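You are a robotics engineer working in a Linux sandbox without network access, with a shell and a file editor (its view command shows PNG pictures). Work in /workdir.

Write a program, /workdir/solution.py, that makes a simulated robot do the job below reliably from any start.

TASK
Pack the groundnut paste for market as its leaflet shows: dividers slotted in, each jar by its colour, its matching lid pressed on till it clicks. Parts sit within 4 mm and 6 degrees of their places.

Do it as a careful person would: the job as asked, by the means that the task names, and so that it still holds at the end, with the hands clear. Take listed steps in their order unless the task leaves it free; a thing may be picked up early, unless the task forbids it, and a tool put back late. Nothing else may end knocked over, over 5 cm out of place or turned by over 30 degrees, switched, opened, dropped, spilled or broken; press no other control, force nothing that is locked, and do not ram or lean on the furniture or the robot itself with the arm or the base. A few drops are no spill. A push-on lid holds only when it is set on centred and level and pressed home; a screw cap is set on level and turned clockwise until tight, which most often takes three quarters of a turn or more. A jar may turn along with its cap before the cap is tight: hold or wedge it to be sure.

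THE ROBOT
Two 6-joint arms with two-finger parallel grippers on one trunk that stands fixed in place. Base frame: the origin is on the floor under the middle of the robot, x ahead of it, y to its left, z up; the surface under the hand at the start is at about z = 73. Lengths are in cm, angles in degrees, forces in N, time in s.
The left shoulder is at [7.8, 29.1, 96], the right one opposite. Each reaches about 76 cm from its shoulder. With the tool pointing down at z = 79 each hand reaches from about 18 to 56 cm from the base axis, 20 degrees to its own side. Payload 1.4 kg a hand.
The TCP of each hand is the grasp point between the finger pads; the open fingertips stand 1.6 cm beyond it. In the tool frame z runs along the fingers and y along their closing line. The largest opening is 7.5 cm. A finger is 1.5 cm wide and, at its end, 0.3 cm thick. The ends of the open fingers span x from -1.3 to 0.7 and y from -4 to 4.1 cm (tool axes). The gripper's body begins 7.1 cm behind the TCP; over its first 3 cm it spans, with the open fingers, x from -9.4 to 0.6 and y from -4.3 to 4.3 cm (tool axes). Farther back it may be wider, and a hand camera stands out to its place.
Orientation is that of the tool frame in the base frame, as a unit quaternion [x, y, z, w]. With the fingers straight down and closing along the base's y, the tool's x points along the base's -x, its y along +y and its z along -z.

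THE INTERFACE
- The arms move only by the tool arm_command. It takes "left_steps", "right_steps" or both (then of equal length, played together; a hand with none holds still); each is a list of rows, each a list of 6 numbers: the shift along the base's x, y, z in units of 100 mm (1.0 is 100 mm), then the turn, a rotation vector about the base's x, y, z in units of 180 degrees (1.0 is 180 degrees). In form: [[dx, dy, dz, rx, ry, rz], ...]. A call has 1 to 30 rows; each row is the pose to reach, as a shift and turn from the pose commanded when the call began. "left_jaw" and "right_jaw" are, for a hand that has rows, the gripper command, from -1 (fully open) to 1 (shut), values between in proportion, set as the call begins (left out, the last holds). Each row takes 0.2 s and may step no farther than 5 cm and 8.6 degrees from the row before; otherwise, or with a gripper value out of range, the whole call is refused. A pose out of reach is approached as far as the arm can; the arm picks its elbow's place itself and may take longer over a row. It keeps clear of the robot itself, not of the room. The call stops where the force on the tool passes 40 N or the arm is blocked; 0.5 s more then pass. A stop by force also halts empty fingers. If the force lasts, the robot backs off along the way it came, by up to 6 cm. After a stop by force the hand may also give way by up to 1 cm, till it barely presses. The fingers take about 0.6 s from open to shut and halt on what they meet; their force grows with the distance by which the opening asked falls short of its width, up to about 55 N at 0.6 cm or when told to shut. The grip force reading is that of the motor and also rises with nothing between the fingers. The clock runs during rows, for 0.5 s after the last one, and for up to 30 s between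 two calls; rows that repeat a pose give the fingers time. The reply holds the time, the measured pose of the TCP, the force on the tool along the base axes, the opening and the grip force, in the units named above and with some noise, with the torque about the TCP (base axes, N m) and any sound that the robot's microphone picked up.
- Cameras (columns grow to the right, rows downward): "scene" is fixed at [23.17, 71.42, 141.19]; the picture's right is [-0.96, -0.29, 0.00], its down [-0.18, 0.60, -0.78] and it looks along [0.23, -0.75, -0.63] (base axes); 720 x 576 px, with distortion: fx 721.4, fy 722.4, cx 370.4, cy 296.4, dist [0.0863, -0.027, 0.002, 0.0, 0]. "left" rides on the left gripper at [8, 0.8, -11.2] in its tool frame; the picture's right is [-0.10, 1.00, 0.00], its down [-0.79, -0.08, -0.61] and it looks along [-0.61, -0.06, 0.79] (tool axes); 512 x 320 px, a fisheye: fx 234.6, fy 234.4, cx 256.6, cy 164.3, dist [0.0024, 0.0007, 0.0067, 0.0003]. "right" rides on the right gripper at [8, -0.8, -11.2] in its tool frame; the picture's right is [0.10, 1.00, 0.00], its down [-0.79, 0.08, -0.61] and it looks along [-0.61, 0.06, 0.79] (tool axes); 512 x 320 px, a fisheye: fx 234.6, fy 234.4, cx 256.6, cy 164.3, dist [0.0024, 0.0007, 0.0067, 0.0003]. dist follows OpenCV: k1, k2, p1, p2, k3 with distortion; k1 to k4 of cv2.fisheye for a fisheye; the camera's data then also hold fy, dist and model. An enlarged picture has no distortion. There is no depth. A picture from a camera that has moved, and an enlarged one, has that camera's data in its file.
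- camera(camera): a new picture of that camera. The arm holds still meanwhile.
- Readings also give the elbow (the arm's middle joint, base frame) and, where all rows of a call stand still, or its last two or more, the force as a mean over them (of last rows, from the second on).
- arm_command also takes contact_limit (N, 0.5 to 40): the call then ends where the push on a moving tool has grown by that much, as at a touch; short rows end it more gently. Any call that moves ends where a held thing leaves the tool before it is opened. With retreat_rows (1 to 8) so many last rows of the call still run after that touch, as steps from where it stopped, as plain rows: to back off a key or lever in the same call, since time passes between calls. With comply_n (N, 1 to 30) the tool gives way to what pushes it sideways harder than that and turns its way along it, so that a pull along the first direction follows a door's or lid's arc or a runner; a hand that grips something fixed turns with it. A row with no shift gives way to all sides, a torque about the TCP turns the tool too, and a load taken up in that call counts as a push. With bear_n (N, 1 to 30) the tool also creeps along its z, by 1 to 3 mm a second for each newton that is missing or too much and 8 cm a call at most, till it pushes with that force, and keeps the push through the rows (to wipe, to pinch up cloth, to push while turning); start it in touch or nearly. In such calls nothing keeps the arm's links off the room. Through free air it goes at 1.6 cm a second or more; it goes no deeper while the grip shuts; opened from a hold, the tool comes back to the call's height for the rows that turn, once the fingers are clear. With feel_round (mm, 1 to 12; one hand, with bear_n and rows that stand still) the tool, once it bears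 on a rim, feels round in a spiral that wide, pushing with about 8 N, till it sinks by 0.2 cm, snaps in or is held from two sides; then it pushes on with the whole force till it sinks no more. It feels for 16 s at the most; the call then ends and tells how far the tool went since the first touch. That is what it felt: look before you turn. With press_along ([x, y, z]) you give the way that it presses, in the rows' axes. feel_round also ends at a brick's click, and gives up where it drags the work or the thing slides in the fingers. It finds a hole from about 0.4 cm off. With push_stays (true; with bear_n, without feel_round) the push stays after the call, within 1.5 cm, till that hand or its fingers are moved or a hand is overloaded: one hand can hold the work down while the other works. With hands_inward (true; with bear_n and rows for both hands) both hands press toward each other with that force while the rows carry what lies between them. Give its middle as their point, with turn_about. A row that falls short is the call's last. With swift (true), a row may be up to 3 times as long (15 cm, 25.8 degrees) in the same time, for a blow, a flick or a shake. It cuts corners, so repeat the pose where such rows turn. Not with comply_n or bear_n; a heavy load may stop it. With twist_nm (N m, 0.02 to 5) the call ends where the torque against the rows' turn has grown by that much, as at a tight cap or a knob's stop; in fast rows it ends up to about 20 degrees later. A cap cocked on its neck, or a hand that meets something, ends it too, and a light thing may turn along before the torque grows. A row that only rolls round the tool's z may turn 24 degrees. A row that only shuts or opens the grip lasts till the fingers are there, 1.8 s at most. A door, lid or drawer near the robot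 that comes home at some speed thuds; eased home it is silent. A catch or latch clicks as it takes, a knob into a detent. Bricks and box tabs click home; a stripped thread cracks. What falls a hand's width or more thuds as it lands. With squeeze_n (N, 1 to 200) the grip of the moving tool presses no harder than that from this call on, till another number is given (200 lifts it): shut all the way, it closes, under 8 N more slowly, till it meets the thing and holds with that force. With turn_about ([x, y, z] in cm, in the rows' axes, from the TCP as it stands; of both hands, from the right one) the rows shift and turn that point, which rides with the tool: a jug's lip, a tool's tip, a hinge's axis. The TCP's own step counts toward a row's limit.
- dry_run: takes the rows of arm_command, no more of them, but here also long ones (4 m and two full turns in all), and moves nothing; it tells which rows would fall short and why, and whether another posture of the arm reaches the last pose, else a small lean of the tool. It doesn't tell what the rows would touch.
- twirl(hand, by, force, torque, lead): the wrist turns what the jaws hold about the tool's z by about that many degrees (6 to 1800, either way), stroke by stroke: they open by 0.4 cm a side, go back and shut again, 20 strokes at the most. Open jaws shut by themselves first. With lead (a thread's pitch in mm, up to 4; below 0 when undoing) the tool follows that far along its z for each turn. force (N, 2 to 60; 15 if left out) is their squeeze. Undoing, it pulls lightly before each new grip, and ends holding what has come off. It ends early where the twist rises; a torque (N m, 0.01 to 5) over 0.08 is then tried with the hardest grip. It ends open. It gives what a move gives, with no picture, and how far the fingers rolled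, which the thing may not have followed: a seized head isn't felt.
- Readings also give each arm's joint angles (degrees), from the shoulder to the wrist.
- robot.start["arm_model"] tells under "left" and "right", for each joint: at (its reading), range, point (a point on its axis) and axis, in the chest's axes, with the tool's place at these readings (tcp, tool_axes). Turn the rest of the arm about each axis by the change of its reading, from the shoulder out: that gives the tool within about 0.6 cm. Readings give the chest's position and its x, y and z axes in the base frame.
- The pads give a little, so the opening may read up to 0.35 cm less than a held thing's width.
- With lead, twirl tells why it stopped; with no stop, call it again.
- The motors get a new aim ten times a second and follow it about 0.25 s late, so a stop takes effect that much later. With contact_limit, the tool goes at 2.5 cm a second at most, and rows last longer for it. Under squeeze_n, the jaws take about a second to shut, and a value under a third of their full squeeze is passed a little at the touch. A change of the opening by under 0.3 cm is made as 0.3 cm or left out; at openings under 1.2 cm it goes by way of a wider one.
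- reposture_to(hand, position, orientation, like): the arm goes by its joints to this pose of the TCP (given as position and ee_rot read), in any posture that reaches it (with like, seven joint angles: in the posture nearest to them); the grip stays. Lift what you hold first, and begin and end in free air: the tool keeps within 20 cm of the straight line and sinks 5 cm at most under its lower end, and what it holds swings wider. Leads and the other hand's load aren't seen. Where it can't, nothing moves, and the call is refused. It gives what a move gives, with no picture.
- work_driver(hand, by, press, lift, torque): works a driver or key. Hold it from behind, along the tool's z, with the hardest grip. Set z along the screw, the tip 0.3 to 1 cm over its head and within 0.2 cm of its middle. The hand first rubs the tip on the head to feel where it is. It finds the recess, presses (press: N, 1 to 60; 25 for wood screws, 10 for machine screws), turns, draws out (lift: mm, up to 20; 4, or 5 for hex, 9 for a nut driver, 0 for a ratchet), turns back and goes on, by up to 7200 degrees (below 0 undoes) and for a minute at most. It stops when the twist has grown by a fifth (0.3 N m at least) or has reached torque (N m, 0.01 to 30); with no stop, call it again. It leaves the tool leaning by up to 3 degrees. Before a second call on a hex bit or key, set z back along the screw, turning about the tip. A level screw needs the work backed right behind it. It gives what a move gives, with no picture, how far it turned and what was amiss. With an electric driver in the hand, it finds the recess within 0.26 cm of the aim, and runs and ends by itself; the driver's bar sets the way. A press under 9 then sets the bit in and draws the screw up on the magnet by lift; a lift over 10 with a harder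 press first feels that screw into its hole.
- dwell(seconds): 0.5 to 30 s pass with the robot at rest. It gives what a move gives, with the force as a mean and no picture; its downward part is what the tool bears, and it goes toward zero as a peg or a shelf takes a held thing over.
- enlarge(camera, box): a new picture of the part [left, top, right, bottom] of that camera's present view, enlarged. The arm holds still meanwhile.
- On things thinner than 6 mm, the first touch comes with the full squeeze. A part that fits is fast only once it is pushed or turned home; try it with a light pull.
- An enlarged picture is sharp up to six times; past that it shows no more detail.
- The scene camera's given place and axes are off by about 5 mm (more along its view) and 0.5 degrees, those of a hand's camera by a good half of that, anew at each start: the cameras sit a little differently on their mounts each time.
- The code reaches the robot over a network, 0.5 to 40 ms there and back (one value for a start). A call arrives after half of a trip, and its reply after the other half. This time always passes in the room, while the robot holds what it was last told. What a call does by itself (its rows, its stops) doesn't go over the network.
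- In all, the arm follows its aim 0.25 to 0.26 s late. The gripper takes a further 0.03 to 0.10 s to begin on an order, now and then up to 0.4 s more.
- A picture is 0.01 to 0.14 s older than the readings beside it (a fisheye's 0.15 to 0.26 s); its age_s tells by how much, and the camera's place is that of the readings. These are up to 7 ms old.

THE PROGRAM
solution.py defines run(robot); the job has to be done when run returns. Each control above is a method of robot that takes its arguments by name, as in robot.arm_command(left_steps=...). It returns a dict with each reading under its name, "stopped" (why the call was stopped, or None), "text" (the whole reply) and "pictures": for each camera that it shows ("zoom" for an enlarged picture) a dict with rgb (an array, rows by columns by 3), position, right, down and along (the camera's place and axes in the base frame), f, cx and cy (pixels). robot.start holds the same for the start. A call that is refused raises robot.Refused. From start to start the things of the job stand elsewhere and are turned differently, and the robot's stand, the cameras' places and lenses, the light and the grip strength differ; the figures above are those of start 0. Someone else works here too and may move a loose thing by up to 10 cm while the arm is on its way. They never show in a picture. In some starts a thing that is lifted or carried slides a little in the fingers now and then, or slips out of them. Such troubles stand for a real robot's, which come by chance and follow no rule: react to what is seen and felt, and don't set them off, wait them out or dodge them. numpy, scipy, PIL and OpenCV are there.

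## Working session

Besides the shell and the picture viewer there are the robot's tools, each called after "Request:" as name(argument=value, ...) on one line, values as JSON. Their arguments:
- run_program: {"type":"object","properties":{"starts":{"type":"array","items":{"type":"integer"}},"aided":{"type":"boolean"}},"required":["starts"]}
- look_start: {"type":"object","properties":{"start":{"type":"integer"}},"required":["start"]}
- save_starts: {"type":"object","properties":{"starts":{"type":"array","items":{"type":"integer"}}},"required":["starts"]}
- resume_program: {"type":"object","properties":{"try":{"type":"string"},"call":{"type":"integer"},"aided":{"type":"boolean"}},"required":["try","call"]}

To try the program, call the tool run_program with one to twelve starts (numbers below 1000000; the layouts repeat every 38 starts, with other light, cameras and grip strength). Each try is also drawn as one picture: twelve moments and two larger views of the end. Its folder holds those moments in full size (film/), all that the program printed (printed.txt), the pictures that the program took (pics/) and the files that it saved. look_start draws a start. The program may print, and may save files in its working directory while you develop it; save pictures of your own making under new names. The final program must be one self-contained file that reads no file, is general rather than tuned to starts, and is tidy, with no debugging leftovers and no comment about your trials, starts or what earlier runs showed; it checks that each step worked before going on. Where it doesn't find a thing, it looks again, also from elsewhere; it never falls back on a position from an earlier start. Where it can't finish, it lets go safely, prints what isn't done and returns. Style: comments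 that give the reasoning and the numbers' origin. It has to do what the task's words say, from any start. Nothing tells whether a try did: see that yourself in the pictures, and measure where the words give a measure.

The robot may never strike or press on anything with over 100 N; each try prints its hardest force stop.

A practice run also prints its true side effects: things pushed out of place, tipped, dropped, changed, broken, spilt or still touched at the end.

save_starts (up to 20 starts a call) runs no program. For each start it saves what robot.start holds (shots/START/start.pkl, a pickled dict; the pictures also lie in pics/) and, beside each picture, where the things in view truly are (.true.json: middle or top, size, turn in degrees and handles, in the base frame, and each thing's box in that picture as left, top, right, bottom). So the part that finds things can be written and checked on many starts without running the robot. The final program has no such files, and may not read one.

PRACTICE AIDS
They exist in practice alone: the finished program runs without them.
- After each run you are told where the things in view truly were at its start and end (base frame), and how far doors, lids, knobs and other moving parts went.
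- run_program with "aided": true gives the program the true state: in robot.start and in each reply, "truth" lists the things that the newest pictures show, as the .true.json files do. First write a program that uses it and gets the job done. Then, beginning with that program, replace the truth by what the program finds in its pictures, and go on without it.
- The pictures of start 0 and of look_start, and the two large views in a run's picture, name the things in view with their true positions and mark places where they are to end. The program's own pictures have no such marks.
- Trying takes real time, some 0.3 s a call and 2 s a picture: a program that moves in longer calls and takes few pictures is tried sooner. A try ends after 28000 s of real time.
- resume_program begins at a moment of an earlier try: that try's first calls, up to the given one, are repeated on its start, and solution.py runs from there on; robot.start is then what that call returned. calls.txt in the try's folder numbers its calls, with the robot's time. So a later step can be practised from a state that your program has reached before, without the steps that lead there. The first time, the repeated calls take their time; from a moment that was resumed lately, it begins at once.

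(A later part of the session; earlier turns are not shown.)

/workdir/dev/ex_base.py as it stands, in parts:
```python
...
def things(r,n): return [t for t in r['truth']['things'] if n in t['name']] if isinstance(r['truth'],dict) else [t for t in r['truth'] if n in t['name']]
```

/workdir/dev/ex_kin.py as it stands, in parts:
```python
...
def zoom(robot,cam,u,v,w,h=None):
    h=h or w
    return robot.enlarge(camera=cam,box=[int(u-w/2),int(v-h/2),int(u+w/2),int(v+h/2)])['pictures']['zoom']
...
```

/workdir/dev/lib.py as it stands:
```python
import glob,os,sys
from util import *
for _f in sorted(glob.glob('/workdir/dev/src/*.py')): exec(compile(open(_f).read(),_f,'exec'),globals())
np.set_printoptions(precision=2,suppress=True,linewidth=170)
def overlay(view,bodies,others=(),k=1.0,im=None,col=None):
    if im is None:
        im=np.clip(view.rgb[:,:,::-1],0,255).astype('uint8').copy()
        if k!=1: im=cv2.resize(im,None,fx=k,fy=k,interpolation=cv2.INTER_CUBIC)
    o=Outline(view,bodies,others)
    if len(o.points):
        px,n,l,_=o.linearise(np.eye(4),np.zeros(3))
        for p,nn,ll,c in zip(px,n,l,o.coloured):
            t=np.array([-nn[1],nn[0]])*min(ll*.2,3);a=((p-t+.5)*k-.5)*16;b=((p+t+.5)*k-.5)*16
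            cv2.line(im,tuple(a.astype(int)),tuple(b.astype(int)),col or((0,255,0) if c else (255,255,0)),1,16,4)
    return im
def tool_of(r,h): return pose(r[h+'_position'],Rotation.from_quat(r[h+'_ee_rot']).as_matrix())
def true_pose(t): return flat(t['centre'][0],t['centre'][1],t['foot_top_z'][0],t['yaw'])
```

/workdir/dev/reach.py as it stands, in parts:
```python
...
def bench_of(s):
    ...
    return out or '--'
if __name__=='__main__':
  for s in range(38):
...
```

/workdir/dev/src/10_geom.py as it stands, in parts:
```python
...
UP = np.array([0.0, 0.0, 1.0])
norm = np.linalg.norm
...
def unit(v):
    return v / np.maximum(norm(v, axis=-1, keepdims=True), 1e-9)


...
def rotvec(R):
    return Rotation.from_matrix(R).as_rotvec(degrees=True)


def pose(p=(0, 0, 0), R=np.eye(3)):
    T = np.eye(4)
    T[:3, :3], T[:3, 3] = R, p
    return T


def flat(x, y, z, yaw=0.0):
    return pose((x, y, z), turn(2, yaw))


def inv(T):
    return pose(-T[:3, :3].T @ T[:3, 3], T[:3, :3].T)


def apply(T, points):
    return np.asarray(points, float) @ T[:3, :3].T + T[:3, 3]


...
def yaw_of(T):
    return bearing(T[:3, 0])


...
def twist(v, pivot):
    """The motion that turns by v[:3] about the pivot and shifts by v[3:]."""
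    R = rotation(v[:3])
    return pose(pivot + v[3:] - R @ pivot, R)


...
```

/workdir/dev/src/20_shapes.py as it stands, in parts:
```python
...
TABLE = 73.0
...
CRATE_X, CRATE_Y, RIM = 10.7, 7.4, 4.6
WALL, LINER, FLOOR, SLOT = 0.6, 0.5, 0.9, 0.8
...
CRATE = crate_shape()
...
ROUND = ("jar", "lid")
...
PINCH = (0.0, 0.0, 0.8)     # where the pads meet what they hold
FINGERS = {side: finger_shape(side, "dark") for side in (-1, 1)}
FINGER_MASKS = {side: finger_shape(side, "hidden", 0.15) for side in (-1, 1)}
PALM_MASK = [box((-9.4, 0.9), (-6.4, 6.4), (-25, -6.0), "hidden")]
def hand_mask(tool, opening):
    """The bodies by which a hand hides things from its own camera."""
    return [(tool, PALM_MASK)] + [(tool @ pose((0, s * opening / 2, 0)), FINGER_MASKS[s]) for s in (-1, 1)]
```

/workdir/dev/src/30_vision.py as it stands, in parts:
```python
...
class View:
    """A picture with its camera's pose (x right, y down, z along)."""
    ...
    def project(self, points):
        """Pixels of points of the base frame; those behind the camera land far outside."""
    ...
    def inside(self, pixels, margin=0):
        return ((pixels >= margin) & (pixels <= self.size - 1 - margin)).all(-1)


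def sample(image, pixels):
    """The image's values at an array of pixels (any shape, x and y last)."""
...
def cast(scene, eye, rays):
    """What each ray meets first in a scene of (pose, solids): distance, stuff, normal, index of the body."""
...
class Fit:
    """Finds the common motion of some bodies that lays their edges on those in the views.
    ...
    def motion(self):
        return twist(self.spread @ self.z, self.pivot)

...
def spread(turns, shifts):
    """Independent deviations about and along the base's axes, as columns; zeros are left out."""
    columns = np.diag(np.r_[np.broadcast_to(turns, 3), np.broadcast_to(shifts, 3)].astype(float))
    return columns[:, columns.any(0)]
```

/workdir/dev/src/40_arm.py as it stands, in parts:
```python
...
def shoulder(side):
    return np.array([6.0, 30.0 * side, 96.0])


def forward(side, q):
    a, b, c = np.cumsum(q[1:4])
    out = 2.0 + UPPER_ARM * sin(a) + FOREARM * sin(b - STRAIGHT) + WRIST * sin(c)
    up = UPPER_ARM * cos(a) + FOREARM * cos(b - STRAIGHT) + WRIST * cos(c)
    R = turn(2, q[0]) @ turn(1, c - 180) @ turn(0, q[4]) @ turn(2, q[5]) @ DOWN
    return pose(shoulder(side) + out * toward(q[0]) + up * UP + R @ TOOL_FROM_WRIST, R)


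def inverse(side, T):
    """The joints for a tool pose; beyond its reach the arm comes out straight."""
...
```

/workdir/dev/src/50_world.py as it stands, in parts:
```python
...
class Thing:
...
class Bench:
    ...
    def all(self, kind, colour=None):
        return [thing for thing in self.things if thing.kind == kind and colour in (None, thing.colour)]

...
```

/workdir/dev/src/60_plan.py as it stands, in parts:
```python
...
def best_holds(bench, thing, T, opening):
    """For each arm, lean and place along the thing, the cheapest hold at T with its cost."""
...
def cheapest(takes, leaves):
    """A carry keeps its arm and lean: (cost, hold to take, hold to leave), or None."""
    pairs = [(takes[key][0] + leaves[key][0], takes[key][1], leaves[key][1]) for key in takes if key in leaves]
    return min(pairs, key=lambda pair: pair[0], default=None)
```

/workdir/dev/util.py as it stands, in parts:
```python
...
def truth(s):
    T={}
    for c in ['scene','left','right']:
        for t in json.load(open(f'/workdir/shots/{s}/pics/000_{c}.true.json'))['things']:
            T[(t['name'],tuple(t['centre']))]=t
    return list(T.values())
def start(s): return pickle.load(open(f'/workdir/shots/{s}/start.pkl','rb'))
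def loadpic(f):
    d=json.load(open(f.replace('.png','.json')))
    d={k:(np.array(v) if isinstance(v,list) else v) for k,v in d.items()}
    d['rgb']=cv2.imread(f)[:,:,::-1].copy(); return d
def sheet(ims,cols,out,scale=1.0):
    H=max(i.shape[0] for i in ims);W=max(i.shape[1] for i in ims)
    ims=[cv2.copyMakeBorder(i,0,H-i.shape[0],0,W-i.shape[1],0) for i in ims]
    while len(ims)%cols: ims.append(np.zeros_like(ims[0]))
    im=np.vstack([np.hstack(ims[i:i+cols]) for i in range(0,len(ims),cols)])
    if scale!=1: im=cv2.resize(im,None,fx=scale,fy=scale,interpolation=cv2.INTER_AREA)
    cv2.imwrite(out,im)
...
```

```bash
cd /workdir/dev; cat > cal1.py <<'EOF'
from reach import *
import time
from scipy.optimize import least_squares
def best_fit(view,T,others):
    best=None
    for sp in (spread(0.7,0.4),spread(2.0,1.2),spread(3.0,2.5)):
        f=Fit([view],[(T,CRATE)],others,T[:3,3]+RIM*UP,sp)
        f2=Fit([view],[(f.motion@T,CRATE)],others,T[:3,3]+RIM*UP,spread(1.5,0.8),search=False)
        if best is None or f2.score>best[0]: best=(f2.score,f2.count,f2.motion@f.motion,f2)
    return best
out={}
for s in (44,49,53,59,60,62,64,74):
    b=bench_of(s%38);C=b.crate.T;d=f'/workdir/runs/021_start{s}/pics/'
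    calls=open(f'/workdir/runs/021_start{s}/calls.txt').read().split('\n')
    mount={n:None for n in('left','right')}
    st=start(s%38)
    zooms=sorted(glob.glob(d+'*zoom.png'))
    for n,side,zs in(('right',-1,zooms[:3]),('left',1,zooms[3:])):
        p0=loadpic(d+f'000_{n}.png');m=inv(tool_of(st,n))@View(st['pictures'][n]).T
        rows=[]
        for f in zs+sorted(glob.glob(d+f'*_{n}.png'))[1:]:
            v=View(loadpic(f));tool=v.T@inv(m);q=inverse(side,tool);v.hand=hand_mask(tool,7.5)
            if not v.inside(v.project(C[:3,3][None]),20).all(): continue
            t0=time.time();sc,cn,M,ft=best_fit(v,C,[])
            rows.append((os.path.basename(f),q,inv(M)@v.T,sc,cn,ft.cov,m))
        out[s,n]=(C,rows)
pickle.dump(out,open('cal1.pkl','wb'));print(time.time()-t0)
EOF
time python3 cal1.py
```

```text
1.1063032150268555
real	2m2.961s
user	2m1.192s
sys	0m9.869s
```

```bash
cd /workdir/dev; cat > cal2.py <<'EOF'
from lib import *
from scipy.optimize import least_squares
out=pickle.load(open('cal1.pkl','rb'))
for (s,n),(C,rows) in out.items():
    side=1 if n=='left' else -1
    rows=[r for r in rows if r[3]>.58 and r[4]>150]
    def res(x,show=False):
        R=[]
        for name,q,T,sc,cn,cov,m in rows:
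            cam=forward(side,q+x[:6])@m@twist(x[6:12],np.zeros(3))
            M=cam@inv(T);p=C[:3,3]+RIM*UP
            e=np.r_[rotvec(M[:3,:3]),apply(M,p)-p]
            S=spread(1.5,.8);W=np.linalg.inv(np.linalg.cholesky(S@cov@S.T+np.diag([.3**2]*3+[.1**2]*3)))
            if show:
                dq=inverse(side,T@inv(m@twist(x[6:12],np.zeros(3))))-q-x[:6]
                print(f'   {name[:9]} {sc:.2f} {cn} z{norm(W@e):.1f}',e,'q',q.round().astype(int))
            R+=list(W@e)
        return np.r_[R,x[:6]/[1,1.5,1.5,2,2,3],x[6:9]/.3,x[9:]/.3]
    r=least_squares(res,np.zeros(12),loss='soft_l1');print(s,n,r.x,'rms %.2f'%np.sqrt(np.mean(res(r.x)**2)))
    if s in(53,59):res(r.x,True)
EOF
python3 cal2.py
```

```text
44 right [-1.07  2.69 -2.29  3.48 -2.24 -1.79  0.1   0.18  0.14  0.03  1.21 -0.37] rms 2.92
44 left [ 0.82  0.69 -0.42  1.35 -0.93 -0.39 -0.12 -0.2  -0.21  0.21  0.18 -0.62] rms 1.15
49 right [-1.17  0.78  0.07  1.23  0.72  3.35 -0.05  0.58  0.2   0.03  0.27  0.25] rms 1.95
49 left [ 0.05  1.12 -0.08  0.75  0.56 -1.7   0.23 -0.18 -0.11  0.01  0.53  0.19] rms 1.30
53 right [-1.14  0.96 -0.32  0.94  1.47  1.67 -0.16  0.16  0.08  0.05  0.28 -0.26] rms 1.23
   024_zoom. 0.76 446 z2.1 [ 0.21 -0.3  -0.13  0.08  0.1   0.12] q [29 58 42 71  0  0]
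   029_zoom. 0.86 568 z1.0 [-0.16 -0.02 -0.14 -0.01  0.03  0.07] q [ 43  63  28  74 -24 -60]
   035_zoom. 0.85 559 z1.6 [ 0.14 -0.06 -0.21 -0.05  0.13 -0.04] q [27 55 44 75  3 52]
   018_right 0.73 654 z4.3 [ 0.65  0.06 -0.16 -0.04 -0.38 -0.13] q [ 13  38  51  82  -1 -14]
   038_right 0.79 246 z4.6 [ 1.18  2.04 -0.55  0.04  0.33 -0.16] q [ 30   1 104  73  -1 -31]
   043_right 0.71 636 z4.3 [ 0.51  0.23 -0.01 -0.05 -0.37 -0.17] q [ 14  38  51  80  -3 -15]
   046_right 0.71 556 z3.1 [ 0.4   0.1  -0.12 -0.09  0.29  0.05] q [ 37  37  54  84  -2 -37]
   050_right 0.66 646 z3.3 [ 0.75 -0.41 -0.33  0.07 -0.2  -0.11] q [ 0  7 98 55 -2 -1]
53 left [ 0.05  0.44  0.96 -0.78 -0.8  -1.97 -0.05 -0.03  0.04 -0.19  0.07  0.48] rms 1.07
   057_zoom. 0.82 477 z2.8 [-0.7   0.16 -0.24 -0.13 -0.11  0.06] q [-29  59  38  73   0   0]
   062_zoom. 0.82 595 z2.9 [-0.61  0.6  -0.3  -0.07  0.06  0.01] q [-15  60  34  73 -22 -59]
   068_zoom. 0.88 549 z2.0 [-0.62 -0.04 -0.08 -0.12 -0.02  0.09] q [-31  53  47  76   5  55]
   009_left. 0.72 514 z2.8 [ 0.3   0.14 -0.19  0.05  0.29  0.07] q [-13  38  52  81   1  13]
   076_left. 0.73 533 z2.4 [ 0.24  0.06 -0.11  0.14  0.2   0.05] q [-13  38  51  83   2  16]
   079_left. 0.72 582 z3.2 [-0.64  0.23 -0.23 -0.09 -0.27 -0.09] q [-37  37  51  86   1  39]
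   084_left. 0.69 693 z3.7 [-0.01  0.33  0.17  0.09  0.39  0.04] q [ 0  6 97 57  1  4]
59 right [-1.37  2.06 -1.2   2.09  0.73  0.75  0.12  0.1   0.    0.33  0.4  -0.45] rms 2.32
   025_zoom. 0.76 660 z3.0 [ 0.57  0.56  0.15 -0.11  0.16  0.06] q [41 48 59 63  0  0]
   030_zoom. 0.77 567 z4.4 [ 0.36  0.54 -0.2  -0.04  0.2   0.34] q [ 59  37  77  52 -23 -63]
   036_zoom. 0.73 576 z4.0 [ 0.8   0.45  0.01 -0.29  0.05 -0.04] q [42 59 38 78  4 51]
   014_right 0.70 315 z6.5 [ 0.88 -3.28  0.16 -0.37 -0.09  0.28] q [ 30  -1 106  75   1 -30]
   019_right 0.74 601 z7.8 [ 0.15  0.63 -0.2   0.05 -0.79 -0.18] q [ 13  37  53  81  -1 -13]
   039_right 0.71 463 z8.6 [-0.08 -4.54 -0.31 -0.02 -0.26  0.14] q [ 32   1 102  74   0 -31]
   044_right 0.75 546 z8.3 [ 0.04  0.36 -0.29  0.1  -0.84 -0.22] q [ 14  38  50  80  -2 -14]
   047_right 0.74 634 z2.3 [ 0.69  0.64  0.19 -0.03 -0.03  0.05] q [ 37  38  50  86  -1 -38]
   051_right 0.71 604 z6.9 [ 0.02  0.8  -0.16 -0.07 -0.91  0.28] q [ 1  7 95 56 -1 -2]
59 left [-0.97 -0.38  0.62 -4.37  1.25  1.56 -1.41  0.07  0.09 -0.22 -0.68 -1.25] rms 2.53
   058_zoom. 0.81 651 z4.5 [-0.42  0.85 -0.33  0.18  0.29 -0.05] q [-32  26  95  49   0   0]
   063_zoom. 0.71 567 z8.8 [-1.23  2.02 -0.4   0.5   0.26 -0.17] q [-12  24 103  44 -23 -70]
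   069_zoom. 0.83 618 z6.2 [ 0.89  0.46 -0.22  0.27 -0.37  0.31] q [-35  39  79  60   4  48]
   006_left. 0.65 426 z6.1 [-0.37 -1.37 -0.79 -0.07  0.25 -0.55] q [-31   0 104  75   0  30]
   009_left. 0.81 327 z4.7 [ 0.14 -2.88  0.25 -0.06 -0.33  0.15] q [-13  37  52  80   1  14]
   073_left. 0.64 438 z8.1 [-0.07 -3.17 -0.38 -0.09  0.27 -0.32] q [-30   1 106  72   1  28]
   078_left. 0.82 404 z5.1 [ 0.29  0.35  0.11  0.13 -0.45  0.25] q [-12  39  53  79   2  10]
   081_left. 0.83 707 z4.7 [ 0.04  0.83 -0.37  0.07  0.02  0.47] q [-36  38  57  84   1  33]
   085_left. 0.68 657 z7.8 [-0.32  0.87 -0.16  0.01 -0.81 -0.2 ] q [  1   7 100  54   1  -3]
60 right [ 0.1   0.8  -0.54  0.48 -0.89  0.59 -0.07  0.32  0.33 -0.32  0.03 -0.66] rms 1.84
60 left [-0.56  0.91 -1.06 -0.84  0.98 -1.72 -0.55 -0.39 -0.31  0.22 -0.2  -0.79] rms 1.86
62 right [-0.27  1.02 -1.61  0.75  0.86 -0.24 -0.68  0.08  0.12 -0.22 -0.07 -0.43] rms 1.65
62 left [-0.62  0.36 -0.32 -0.59  0.9  -2.91 -0.44 -0.37 -0.14 -0.11  0.07 -0.37] rms 0.86
64 right [-0.76  2.1  -2.4   2.01 -0.22 -0.35 -0.16  0.19  0.13  0.04  0.92 -0.43] rms 2.16
64 left [-0.32  1.34 -4.    1.06  0.68 -2.43 -1.   -0.5  -0.22 -0.01 -0.09 -0.54] rms 2.42
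74 right [-0.5   0.8  -0.06  0.8   0.4   0.49 -0.35  0.18  0.11  0.02  0.55 -0.19] rms 1.89
74 left [ 0.72  1.77 -0.54  1.48 -0.72 -6.53  0.05 -0.16 -0.16  0.46  0.58 -0.01] rms 2.04
```

Request:
save_starts(starts=[53,59])

```text
shots/53: start.pkl, pics/000_scene.true.json, pics/000_right.true.json, pics/000_left.true.json
shots/59: start.pkl, pics/000_scene.true.json, pics/000_right.true.json, pics/000_left.true.json
```

```bash
cd /workdir/dev; sed -e 's/r\[3\]>.58 and r\[4\]>150/r[3]>.58 and "zoom" in r[0]/' -e 's/if s in(53,59)/if s in(53,59,64,44)/' cal2.py > cal3.py; python3 cal3.py; python3 -c "
from reach import *
for s in (15,53,21,59):
  print(s,[(t['centre'],t['yaw']) for t in truth(s) if 'crate' in t['name']])"
```

```text
44 right [-0.89  1.22 -0.98  2.94 -2.59 -1.41  0.21 -0.02  0.02 -0.07  0.61  0.03] rms 0.87
   025_zoom. 0.87 758 z1.8 [ 0.31 -0.15 -0.02  0.06 -0.13 -0.03] q [52 47 60 63  0  0]
   030_zoom. 0.82 600 z1.6 [ 0.09  0.14 -0.08 -0.04  0.02  0.15] q [ 68  39  74  53 -21 -63]
   036_zoom. 0.74 593 z2.5 [ 0.57 -0.27  0.18 -0.11 -0.01 -0.14] q [50 56 42 75  7 54]
44 left [ 0.94  0.41 -0.99  2.17 -0.97 -0.37 -0.04 -0.13 -0.14  0.16 -0.13 -0.38] rms 0.52
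   058_zoom. 0.83 560 z1.1 [ 0.1  -0.09 -0.02  0.01 -0.09  0.04] q [-29  10 116  44   0   0]
   063_zoom. 0.84 655 z0.9 [ 0.13 -0.27  0.13 -0.02  0.   -0.  ] q [ -6   9 117  45 -23 -72]
   069_zoom. 0.85 664 z0.8 [-0.09  0.05  0.03 -0.03  0.06 -0.05] q [-33  22 100  53   6  53]
49 right [-1.1   1.73 -1.4   2.12  0.43  3.63  0.1   0.2   0.06  0.16  0.37  0.08] rms 0.70
49 left [ 0.13  1.13 -0.19  0.76  0.63 -1.64  0.1  -0.06 -0.01 -0.07  0.33  0.28] rms 0.73
53 right [-1.12  0.48 -0.07  0.95  1.44  1.79  0.09  0.13  0.07  0.01  0.04 -0.07] rms 0.43
   024_zoom. 0.76 446 z1.1 [ 0.12 -0.32 -0.01  0.01  0.02  0.05] q [29 58 42 71  0  0]
   029_zoom. 0.86 568 z0.4 [-0.04  0.07 -0.06 -0.02 -0.02 -0.  ] q [ 43  63  28  74 -24 -60]
   035_zoom. 0.85 559 z1.1 [-0.04 -0.28 -0.1  -0.01  0.02 -0.1 ] q [27 55 44 75  3 52]
53 left [-0.11  0.7   0.19 -0.27 -0.41 -1.75  0.11  0.16  0.23 -0.24  0.07  0.61] rms 0.58
   057_zoom. 0.82 477 z1.0 [-0.08 -0.05 -0.1  -0.01 -0.08  0.04] q [-29  59  38  73   0   0]
   062_zoom. 0.82 595 z1.5 [-0.08  0.35 -0.09  0.04  0.04 -0.09] q [-15  60  34  73 -22 -59]
   068_zoom. 0.88 549 z0.7 [-0.1  -0.03 -0.   -0.02  0.05  0.04] q [-31  53  47  76   5  55]
59 right [-0.96  1.57 -1.18  2.3   0.08  0.49  0.28  0.   -0.03  0.11  0.07 -0.18] rms 0.93
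   025_zoom. 0.76 660 z0.9 [ 0.09  0.02  0.17 -0.01 -0.05 -0.04] q [41 48 59 63  0  0]
   030_zoom. 0.77 567 z4.1 [ 0.28  0.01 -0.23 -0.01 -0.02  0.41] q [ 59  37  77  52 -23 -63]
   036_zoom. 0.73 576 z1.7 [ 0.33 -0.25  0.09 -0.04  0.01 -0.12] q [42 59 38 78  4 51]
59 left [-1.43 -3.8   5.43 -7.56  1.55  2.05 -0.06  0.28  0.18 -0.08 -0.13 -0.74] rms 1.77
   058_zoom. 0.81 651 z4.6 [-0.31  0.19 -0.07 -0.01  0.45 -0.  ] q [-32  26  95  49   0   0]
   063_zoom. 0.71 567 z2.7 [-0.1   0.25 -0.03  0.03 -0.08 -0.25] q [-12  24 103  44 -23 -70]
   069_zoom. 0.83 618 z4.6 [-0.    0.18 -0.1   0.11 -0.06  0.45] q [-35  39  79  60   4  48]
60 right [ 0.27 -0.14  0.31 -0.01 -1.07  0.44  0.05  0.1   0.14 -0.27 -0.2  -0.36] rms 0.62
60 left [-0.84 -1.25  1.33 -2.15  1.44 -1.35 -0.06  0.19  0.14  0.03 -0.56 -0.17] rms 1.08
62 right [-0.02 -0.65  1.17 -0.86  0.81 -0.69 -0.27 -0.32 -0.13 -0.17 -0.18 -0.04] rms 0.64
62 left [-0.54 -0.19  0.15 -0.72  0.98 -3.14 -0.14 -0.13 -0.01 -0.29 -0.05 -0.08] rms 0.39
64 right [-0.23  0.47 -0.32  0.91 -0.82 -0.79 -0.12 -0.07 -0.03 -0.03  0.28  0.08] rms 0.37
   026_zoom. 0.72 499 z0.7 [-0.1  -0.17  0.01 -0.02 -0.03  0.04] q [37 57 42 71  0  0]
   031_zoom. 0.67 539 z1.0 [ 0.29  0.16  0.06 -0.01 -0.    0.03] q [ 48  58  40  69 -22 -63]
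   037_zoom. 0.80 535 z0.9 [ 0.12 -0.14  0.06 -0.    0.   -0.07] q [31 57 42 78  5 52]
64 left [-0.26 -3.47  3.35 -2.78  0.49 -2.61 -0.65 -0.11 -0.01 -0.24 -0.87  0.13] rms 1.36
   058_zoom. 0.74 578 z3.3 [0.   0.79 0.09 0.2  0.03 0.1 ] q [-22  62  33  76   0   0]
   063_zoom. 0.72 587 z3.0 [0.04 1.12 0.05 0.03 0.04 0.03] q [ -9  62  35  75 -24 -59]
   069_zoom. 0.74 551 z2.8 [ 0.62  0.38  0.03 -0.01 -0.22 -0.04] q [-25  53  50  78   4  55]
74 right [-0.4   0.34 -0.41  1.39  0.4   0.65  0.08 -0.01 -0.03  0.04  0.23  0.12] rms 0.46
74 left [ 0.61  1.77 -0.7   1.59 -0.46 -6.35  0.03  0.16  0.09  0.3   0.47  0.07] rms 0.76
15 [([61.0, -0.6, 75.3], 174.0)]
53 [([61.0, -0.6, 75.3], 174.0)]
21 [([45.0, 6.1, 75.3], -95.0)]
59 [([45.0, 6.1, 75.3], -95.0)]
```

```bash
cd /workdir/dev; cat > fg1.py <<'EOF'
from reach import *
ims=[]
for s in (44,49,53,59,60,62,64,74):
    d=f'/workdir/runs/021_start{s}/pics/';st=start(s%38)
    zooms=sorted(glob.glob(d+'*zoom.png'))
    for n,side,zs in(('right',-1,zooms[:3]),('left',1,zooms[3:])):
        m=inv(tool_of(st,n))@View(st['pictures'][n]).T
        V=[View(loadpic(f)) for f in zs]
        for v in V: v.T=m;v.hand=[(np.eye(4),PALM_MASK)]
        fingers=[(pose((0,k*3.75,0)),FINGERS[k]) for k in(-1,1)]
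        sp=np.kron(np.eye(2),m[:3,:3])@spread(.3,[.3,.3,.5])
        o=f'{s} {n[0]}'
        for vs in [[v] for v in V]+[V]:
            f=Fit(vs,fingers,[],m[:3,3],sp);o+=f' | {f.score:.2f} {apply(f.motion,PINCH)-PINCH}'
        print(o)
        ims.append(overlay(V[0],[(f.motion@T,b) for T,b in fingers])[200:])
sheet(ims,4,'v/a.png',.75)
EOF
python3 fg1.py
```

```text
44 r | 0.59 [0.3  0.08 0.18] | 0.56 [0.29 0.08 0.18] | 0.58 [0.29 0.07 0.16] | 0.58 [0.28 0.08 0.17]
44 l | 0.60 [-0.47 -0.04  0.41] | 0.59 [-0.47 -0.04  0.39] | 0.60 [-0.48 -0.04  0.42] | 0.59 [-0.49 -0.03  0.43]
49 r | 0.59 [ 0.08 -0.3  -0.29] | 0.62 [ 0.09 -0.29 -0.29] | 0.60 [ 0.08 -0.29 -0.29] | 0.60 [ 0.08 -0.3  -0.31]
49 l | 0.56 [ 0.22  0.31 -0.42] | 0.64 [ 0.24  0.31 -0.44] | 0.56 [ 0.26  0.32 -0.47] | 0.58 [ 0.24  0.31 -0.47]
53 r | 0.62 [-0.07 -0.11 -0.13] | 0.64 [-0.07 -0.11 -0.16] | 0.55 [-0.06 -0.1  -0.15] | 0.61 [-0.07 -0.11 -0.16]
53 l | 0.43 [-0.77 -0.21  0.54] | 0.64 [ 0.25  0.39 -1.11] | 0.46 [-0.57 -0.1   0.24] | 0.62 [ 0.25  0.39 -1.15]
59 r | 0.62 [-0.46 -0.16 -0.07] | 0.62 [-0.47 -0.16 -0.07] | 0.57 [-0.45 -0.16 -0.1 ] | 0.60 [-0.47 -0.16 -0.09]
59 l | 0.54 [-0.15 -0.13  0.08] | 0.58 [-0.13 -0.12  0.02] | 0.55 [-0.15 -0.12  0.08] | 0.55 [-0.15 -0.13  0.06]
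60 r | 0.59 [-0.5   0.3   0.12] | 0.62 [-0.49  0.29  0.08] | 0.63 [-0.49  0.29  0.1 ] | 0.61 [-0.51  0.28  0.11]
60 l | 0.59 [-0.22 -0.15  0.09] | 0.57 [-0.22 -0.16  0.08] | 0.56 [-0.22 -0.16  0.11] | 0.58 [-0.23 -0.15  0.1 ]
62 r | 0.63 [-0.12  0.17 -0.14] | 0.60 [-0.1   0.16 -0.18] | 0.58 [-0.12  0.17 -0.12] | 0.61 [-0.12  0.17 -0.16]
62 l | 0.56 [0.02 0.2  0.01] | 0.59 [0.02 0.2  0.  ] | 0.58 [ 0.03  0.2  -0.02] | 0.58 [ 0.02  0.21 -0.01]
64 r | 0.56 [ 0.26 -0.07  0.07] | 0.58 [ 0.25 -0.07  0.08] | 0.58 [ 0.27 -0.07  0.04] | 0.58 [ 0.25 -0.07  0.06]
64 l | 0.53 [ 0.25 -0.19  0.2 ] | 0.56 [ 0.24 -0.19  0.2 ] | 0.54 [ 0.24 -0.2   0.21] | 0.55 [ 0.23 -0.2   0.22]
74 r | 0.57 [ 0.12 -0.06  0.06] | 0.59 [ 0.11 -0.06  0.02] | 0.59 [ 0.1  -0.05  0.06] | 0.58 [ 0.1  -0.06  0.05]
74 l | 0.60 [-0.04 -0.12 -0.43] | 0.62 [-0.04 -0.12 -0.42] | 0.59 [-0.03 -0.12 -0.43] | 0.61 [-0.03 -0.12 -0.45]
```

View /workdir/dev/v/a.png

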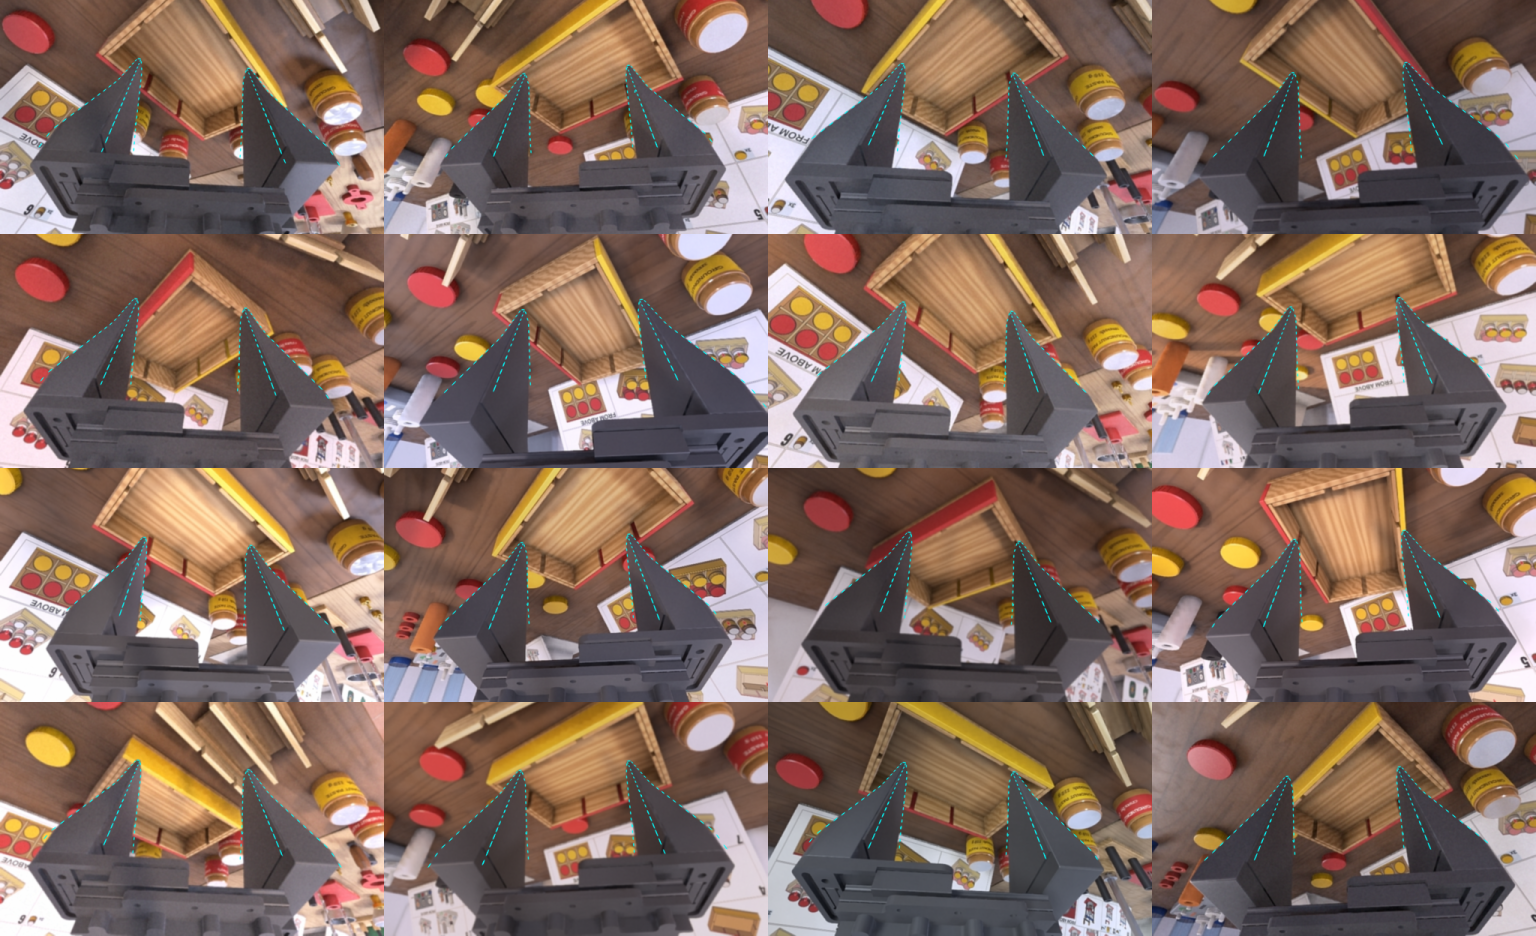

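```bash
cd /workdir/dev; cat > reach2.py <<'EOF'
from reach import *
import lib,time
lib.TILTS=(5, 12, 19, 26, 32, 37, 41, 45, 48,52,56,60,64,68)
def rng(h):
    out=''
    for n in ('left','right'):
        t=[k[1] for k in h if k[0].name==n]
        out+=f'{n[0].upper()}{min(t)}-{max(t)}' if t else ''
    return out or '--'
t0=time.time()
for s in range(38):
    b=bench_of(s);C=b.crate.T
    o=f'{s:2d} ({C[0,3]:.0f},{C[1,3]:.0f},{yaw_of(C):.0f}) '
    lo=[t for t in b.things if t.kind=='long'][0];a=best_holds(b,lo,lo.T,3.6);l=best_holds(b,lo,C@flat(0,0,FLOOR),1.8)
    if not cheapest(a,l): o+=f' long {rng(a)}>{rng(l)}'
    sh=b.all('short');b.things.remove(lo)
    for x in(-3.3,3.3):
        l=best_holds(b,sh[0],C@flat(x,0,FLOOR,90),1.8)
        for t in sh:
            a=best_holds(b,t,t.T,3.6)
            if not cheapest(a,l): o+=f' short{x:.0f} {rng(a)}>{rng(l)}'
    b.things=[t for t in b.things if t not in sh]
    for k in ROUND:
        cells=[best_holds(b,Thing(k,C,'red'),C@flat(x,y,FLOOR+(5 if k=='lid' else 0)),6.2) for y in (3.3,-3.3) for x in(-6.6,0,6.6)]
        if not all(cells): o+=f' {k}cells '+','.join(map(rng,cells))
        n=0
        for t in b.all(k):
            a=best_holds(b,t,t.T,7.5)
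            if not a: o+=f' {k}({t.T[0,3]:.0f},{t.T[1,3]:.0f} d{min(norm(t.T[:2,3]-shoulder(z)[:2]) for z in(1,-1)):.1f})'
            elif not all(cheapest(a,c) for c in cells): n+=1
        if n: o+=f' {k}relay{n}'
    print(o)
print(time.time()-t0)
EOF
python3 reach2.py
```

```text
 0 (51,2,-89) 
 1 (52,-8,-90) 
 2 (56,-10,-89) 
 3 (49,2,-93) 
 4 (46,12,-90) 
 5 (52,12,-90) 
 6 (40,12,-87) 
 7 (56,-10,-90) 
 8 (45,12,-89) 
 9 (56,2,-90) 
10 (50,5,-92) 
11 (50,2,1) 
12 (52,11,-89) 
13 (56,7,-87)  lid(70,-7 d67.9)
14 (49,12,-89) 
15 (61,-1,174)  short-3 L5-60R5-60>-- short-3 L5-60R5-52>-- lidrelay4
16 (48,-9,-97) 
17 (46,-8,-90) 
18 (55,6,-90)  lidrelay1
19 (46,-8,-90) 
20 (46,6,-90) 
21 (45,6,-95) 
22 (42,-4,-90) 
23 (52,2,-90) 
24 (60,4,161)  lid(77,-18 d72.3) lidrelay2
25 (59,-5,-171)  short-3 L5-60R5-60>-- short-3 L5-32R5-52>--
26 (62,6,-90)  long L5-60R12-60>-- jar(76,12 d71.7) lid(75,-3 d74.2) lidrelay3
27 (50,2,0) 
28 (47,1,-93) 
29 (46,-3,-89) 
30 (57,11,-84)  lidrelay2
31 (56,6,-90)  lid(70,2 d69.5)
32 (46,-10,-88) 
33 (60,6,-85)  lid(77,-16 d72.4) lidrelay2
34 (45,2,-89) 
35 (52,6,-90) 
36 (56,-5,-89) 
37 (48,6,-86) 
86.0438904762268
```

```bash
cd /workdir/dev; cat > sv0.py <<'EOF'
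from reach import *
def load(s):
    V,state=pickle.load(open(f'/workdir/runs/021_start{s}/views.pkl','rb'));out=[]
    for tag,d in V:
        v=View.__new__(View);v.__dict__.update(d);v.rgb=v.rgb.astype('float32')
        v.hand=list(zip(d['hand'],[PALM_MASK,FINGER_MASKS[-1],FINGER_MASKS[1]]));out.append((tag,v))
    return out,state
if __name__=='__main__':
    ims=[]
    for s in (44,49,53,59,60,62,64,74):
        V,_=load(s);acc=[]
        G=np.dstack(np.meshgrid(np.arange(95,5,-.35),np.arange(70,-70,-.35),[TABLE],indexing='ij'))
        best=np.full(G.shape[:2],1e9);im=np.zeros(G.shape[:2]+(3,),'float32')
        for tag,v in V:
            if tag not in('left','right'):continue
            px=v.project(G);ok=v.inside(px,3);e=v.T[:3,3]
            far=cast(v.hand,e,unit(G.reshape(-1,3)-e))[0].reshape(G.shape[:2]);d=norm(G-e,axis=-1);d[~ok|np.isfinite(far)]=1e9
            m=d<best;best[m]=d[m];im[m]=sample(v.rgb,px)[m]
        im=im[:,:,::-1].astype('uint8').copy()
        for y in(-45,45): cv2.line(im,(int((70-y)/.35),0),(int((70-y)/.35),300),(0,255,0))
        cv2.putText(im,str(s),(3,14),0,.5,(0,255,0),1);ims.append(im)
    sheet(ims,3,'v/a.png',1.2)
EOF
python3 sv0.py
```

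```text
(no output)
```

View /workdir/dev/v/a.png

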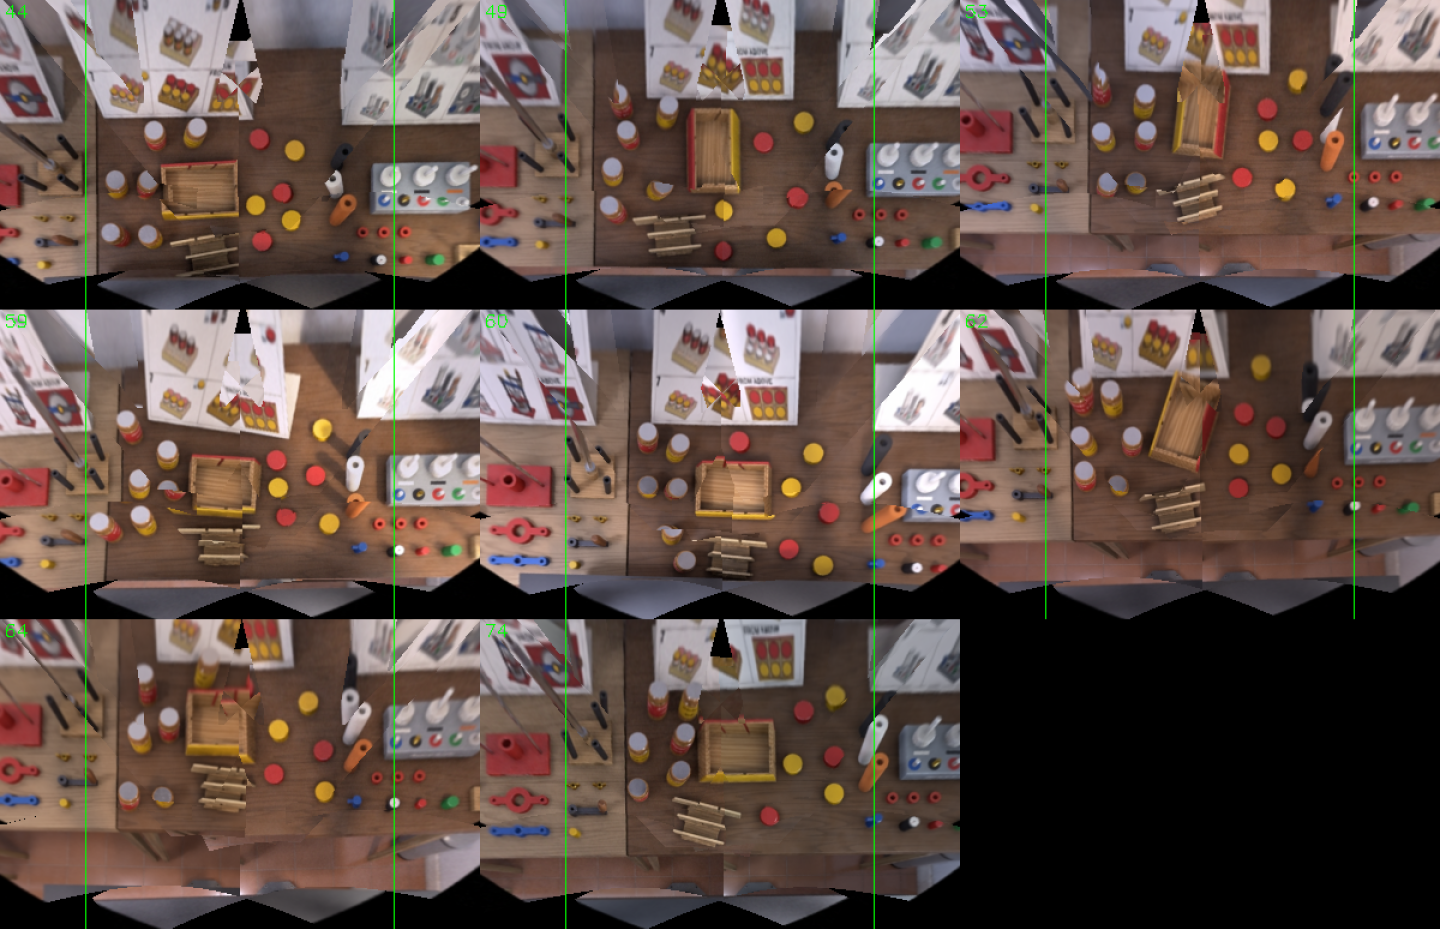

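```bash
cd /workdir/dev; cat > sv1.py <<'EOF'
from sv0 import *
V,_=load(60);ims=[]
for tag,v in V:
    if tag in('left','right'):
        print(tag,v.T[:3,3]);ims.append(v.rgb[:,:,::-1].astype('uint8'))
sheet(ims,4,'v/a.png',.95)
EOF
python3 sv1.py
```

```text
right [ 17.04 -16.71 109.48]
right [ 37.06 -20.69 108.39]
right [ 27.88  -4.76 109.38]
right [ 28.45 -30.62 105.76]
left [ 16.82  16.38 109.28]
left [ 36.96  20.63 108.24]
left [ 28.49   4.21 108.7 ]
left [ 28.64  30.8  106.11]
```

View /workdir/dev/v/a.png

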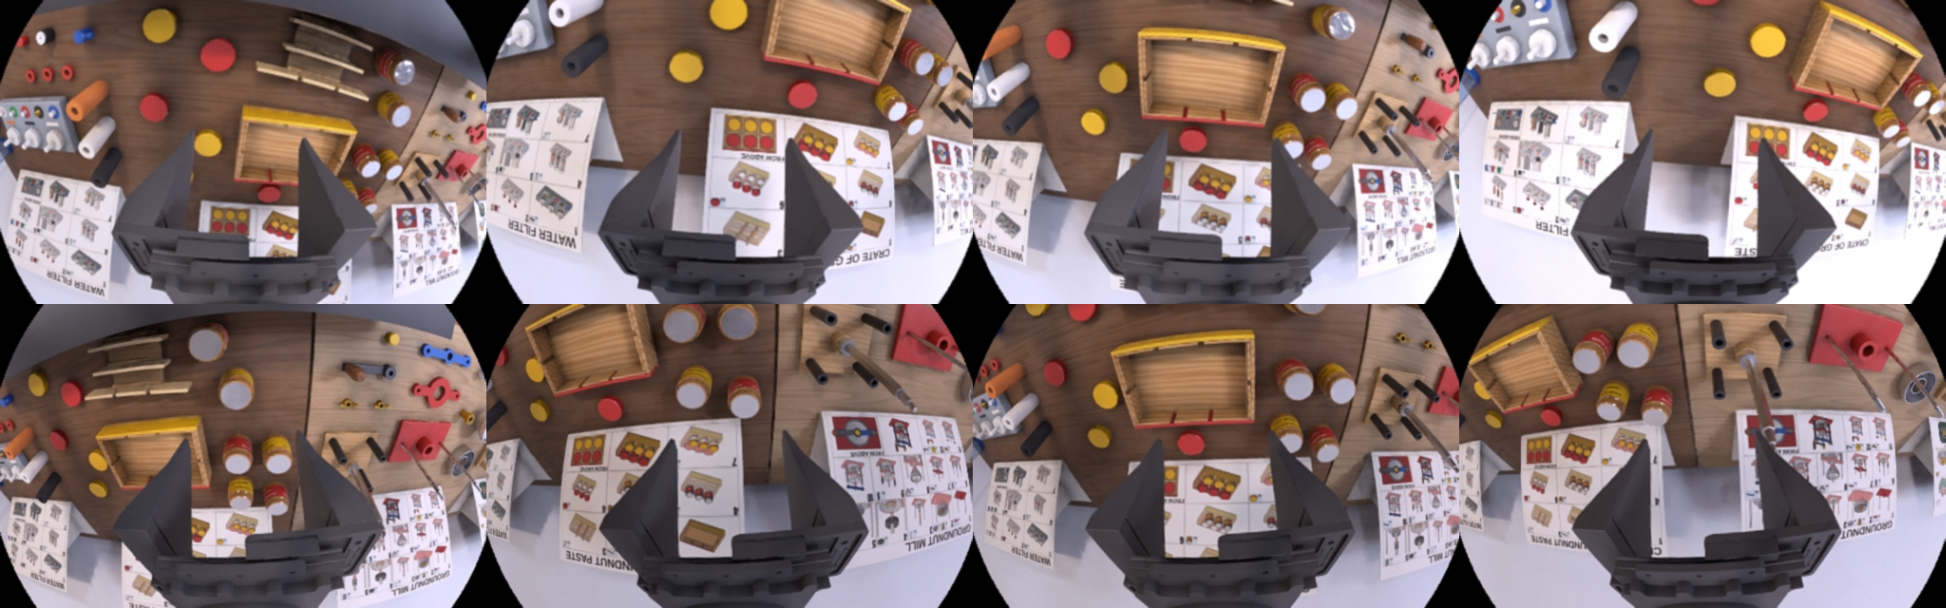

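```bash
cd /workdir/dev; cat > sv2.py <<'EOF'
from sv0 import *
from scipy.optimize import least_squares
V,_=load(60);W=[v for t,v in V if t in('left','right')]
def tri(obs):
    f=lambda X:np.concatenate([W[i].project(X[None])[0]-np.array([u-486.4*(i%4),w-304*(i//4)])/.95 for i,u,w in obs])
    r=least_squares(f,[45,0,80.]);return r.x,abs(r.fun).max()
print('post top',tri([(5,912,408),(7,1770,440)]),'base',tri([(5,846,347),(7,1747,360)]))
print('white top',tri([(0,87,152),(1,560,15),(3,1603,38)]),'black top',tri([(0,100,180),(1,572,67),(3,1613,85)]))
for s in range(38):
    b=bench_of(s);P=np.array([t.T[:3,3] for t in b.things if t.kind in ROUND]);C=b.crate.T
    print(s,'crate %.0f %.0f'%tuple(C[:2,3]),'y %.0f %.0f'%(P[:,1].min(),P[:,1].max()),'x %.0f %.0f'%(P[:,0].min(),P[:,0].max()),end=' | ')
EOF
python3 sv2.py
```

```text
post top (array([46.57, 36.99, 93.1 ]), np.float64(4.890919774389118)) base (array([46.48, 37.  , 77.36]), np.float64(0.45728144368059276))
white top (array([ 40.4 , -42.61,  82.21]), np.float64(1.1015159614775172)) black top (array([ 48.71, -43.22,  81.29]), np.float64(0.9312096654774393))
0 crate 51 2 y -30 30 x 36 63 | 1 crate 52 -8 y -40 18 x 32 69 | 2 crate 56 -10 y -35 17 x 39 70 | 3 crate 49 2 y -29 28 x 30 62 | 4 crate 46 12 y -19 37 x 24 64 | 5 crate 52 12 y -19 37 x 35 64 | 6 crate 40 12 y -15 36 x 26 56 | 7 crate 56 -10 y -39 22 x 36 72 | 8 crate 45 12 y -18 38 x 30 60 | 9 crate 56 2 y -29 28 x 36 75 | 10 crate 50 5 y -22 32 x 30 71 | 11 crate 50 2 y -24 31 x 23 63 | 12 crate 52 11 y -20 39 x 35 64 | 13 crate 56 7 y -26 33 x 38 72 | 14 crate 49 12 y -17 41 x 25 59 | 15 crate 61 -1 y -30 28 x 40 71 | 16 crate 48 -9 y -36 20 x 30 62 | 17 crate 46 -8 y -39 20 x 25 60 | 18 crate 55 6 y -24 32 x 38 75 | 19 crate 46 -8 y -38 19 x 28 62 | 20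 crate 46 6 y -21 36 x 26 60 | 21 crate 45 6 y -25 35 x 33 62 | 22 crate 42 -4 y -30 21 x 21 56 | 23 crate 52 2 y -30 27 x 35 64 | 24 crate 60 4 y -23 33 x 43 77 | 25 crate 59 -5 y -34 23 x 36 70 | 26 crate 62 6 y -24 33 x 40 76 | 27 crate 50 2 y -27 27 x 28 58 | 28 crate 47 1 y -27 30 x 32 69 | 29 crate 46 -3 y -35 22 x 26 58 | 30 crate 57 11 y -18 40 x 35 71 | 31 crate 56 6 y -24 32 x 35 70 | 32 crate 46 -10 y -40 17 x 28 60 | 33 crate 60 6 y -21 32 x 36 77 | 34 crate 45 2 y -26 27 x 30 59 | 35 crate 52 6 y -21 32 x 34 65 | 36 crate 56 -5 y -34 23 x 38 72 | 37 crate 48 6 y -24 36 x 24 68 | 
```

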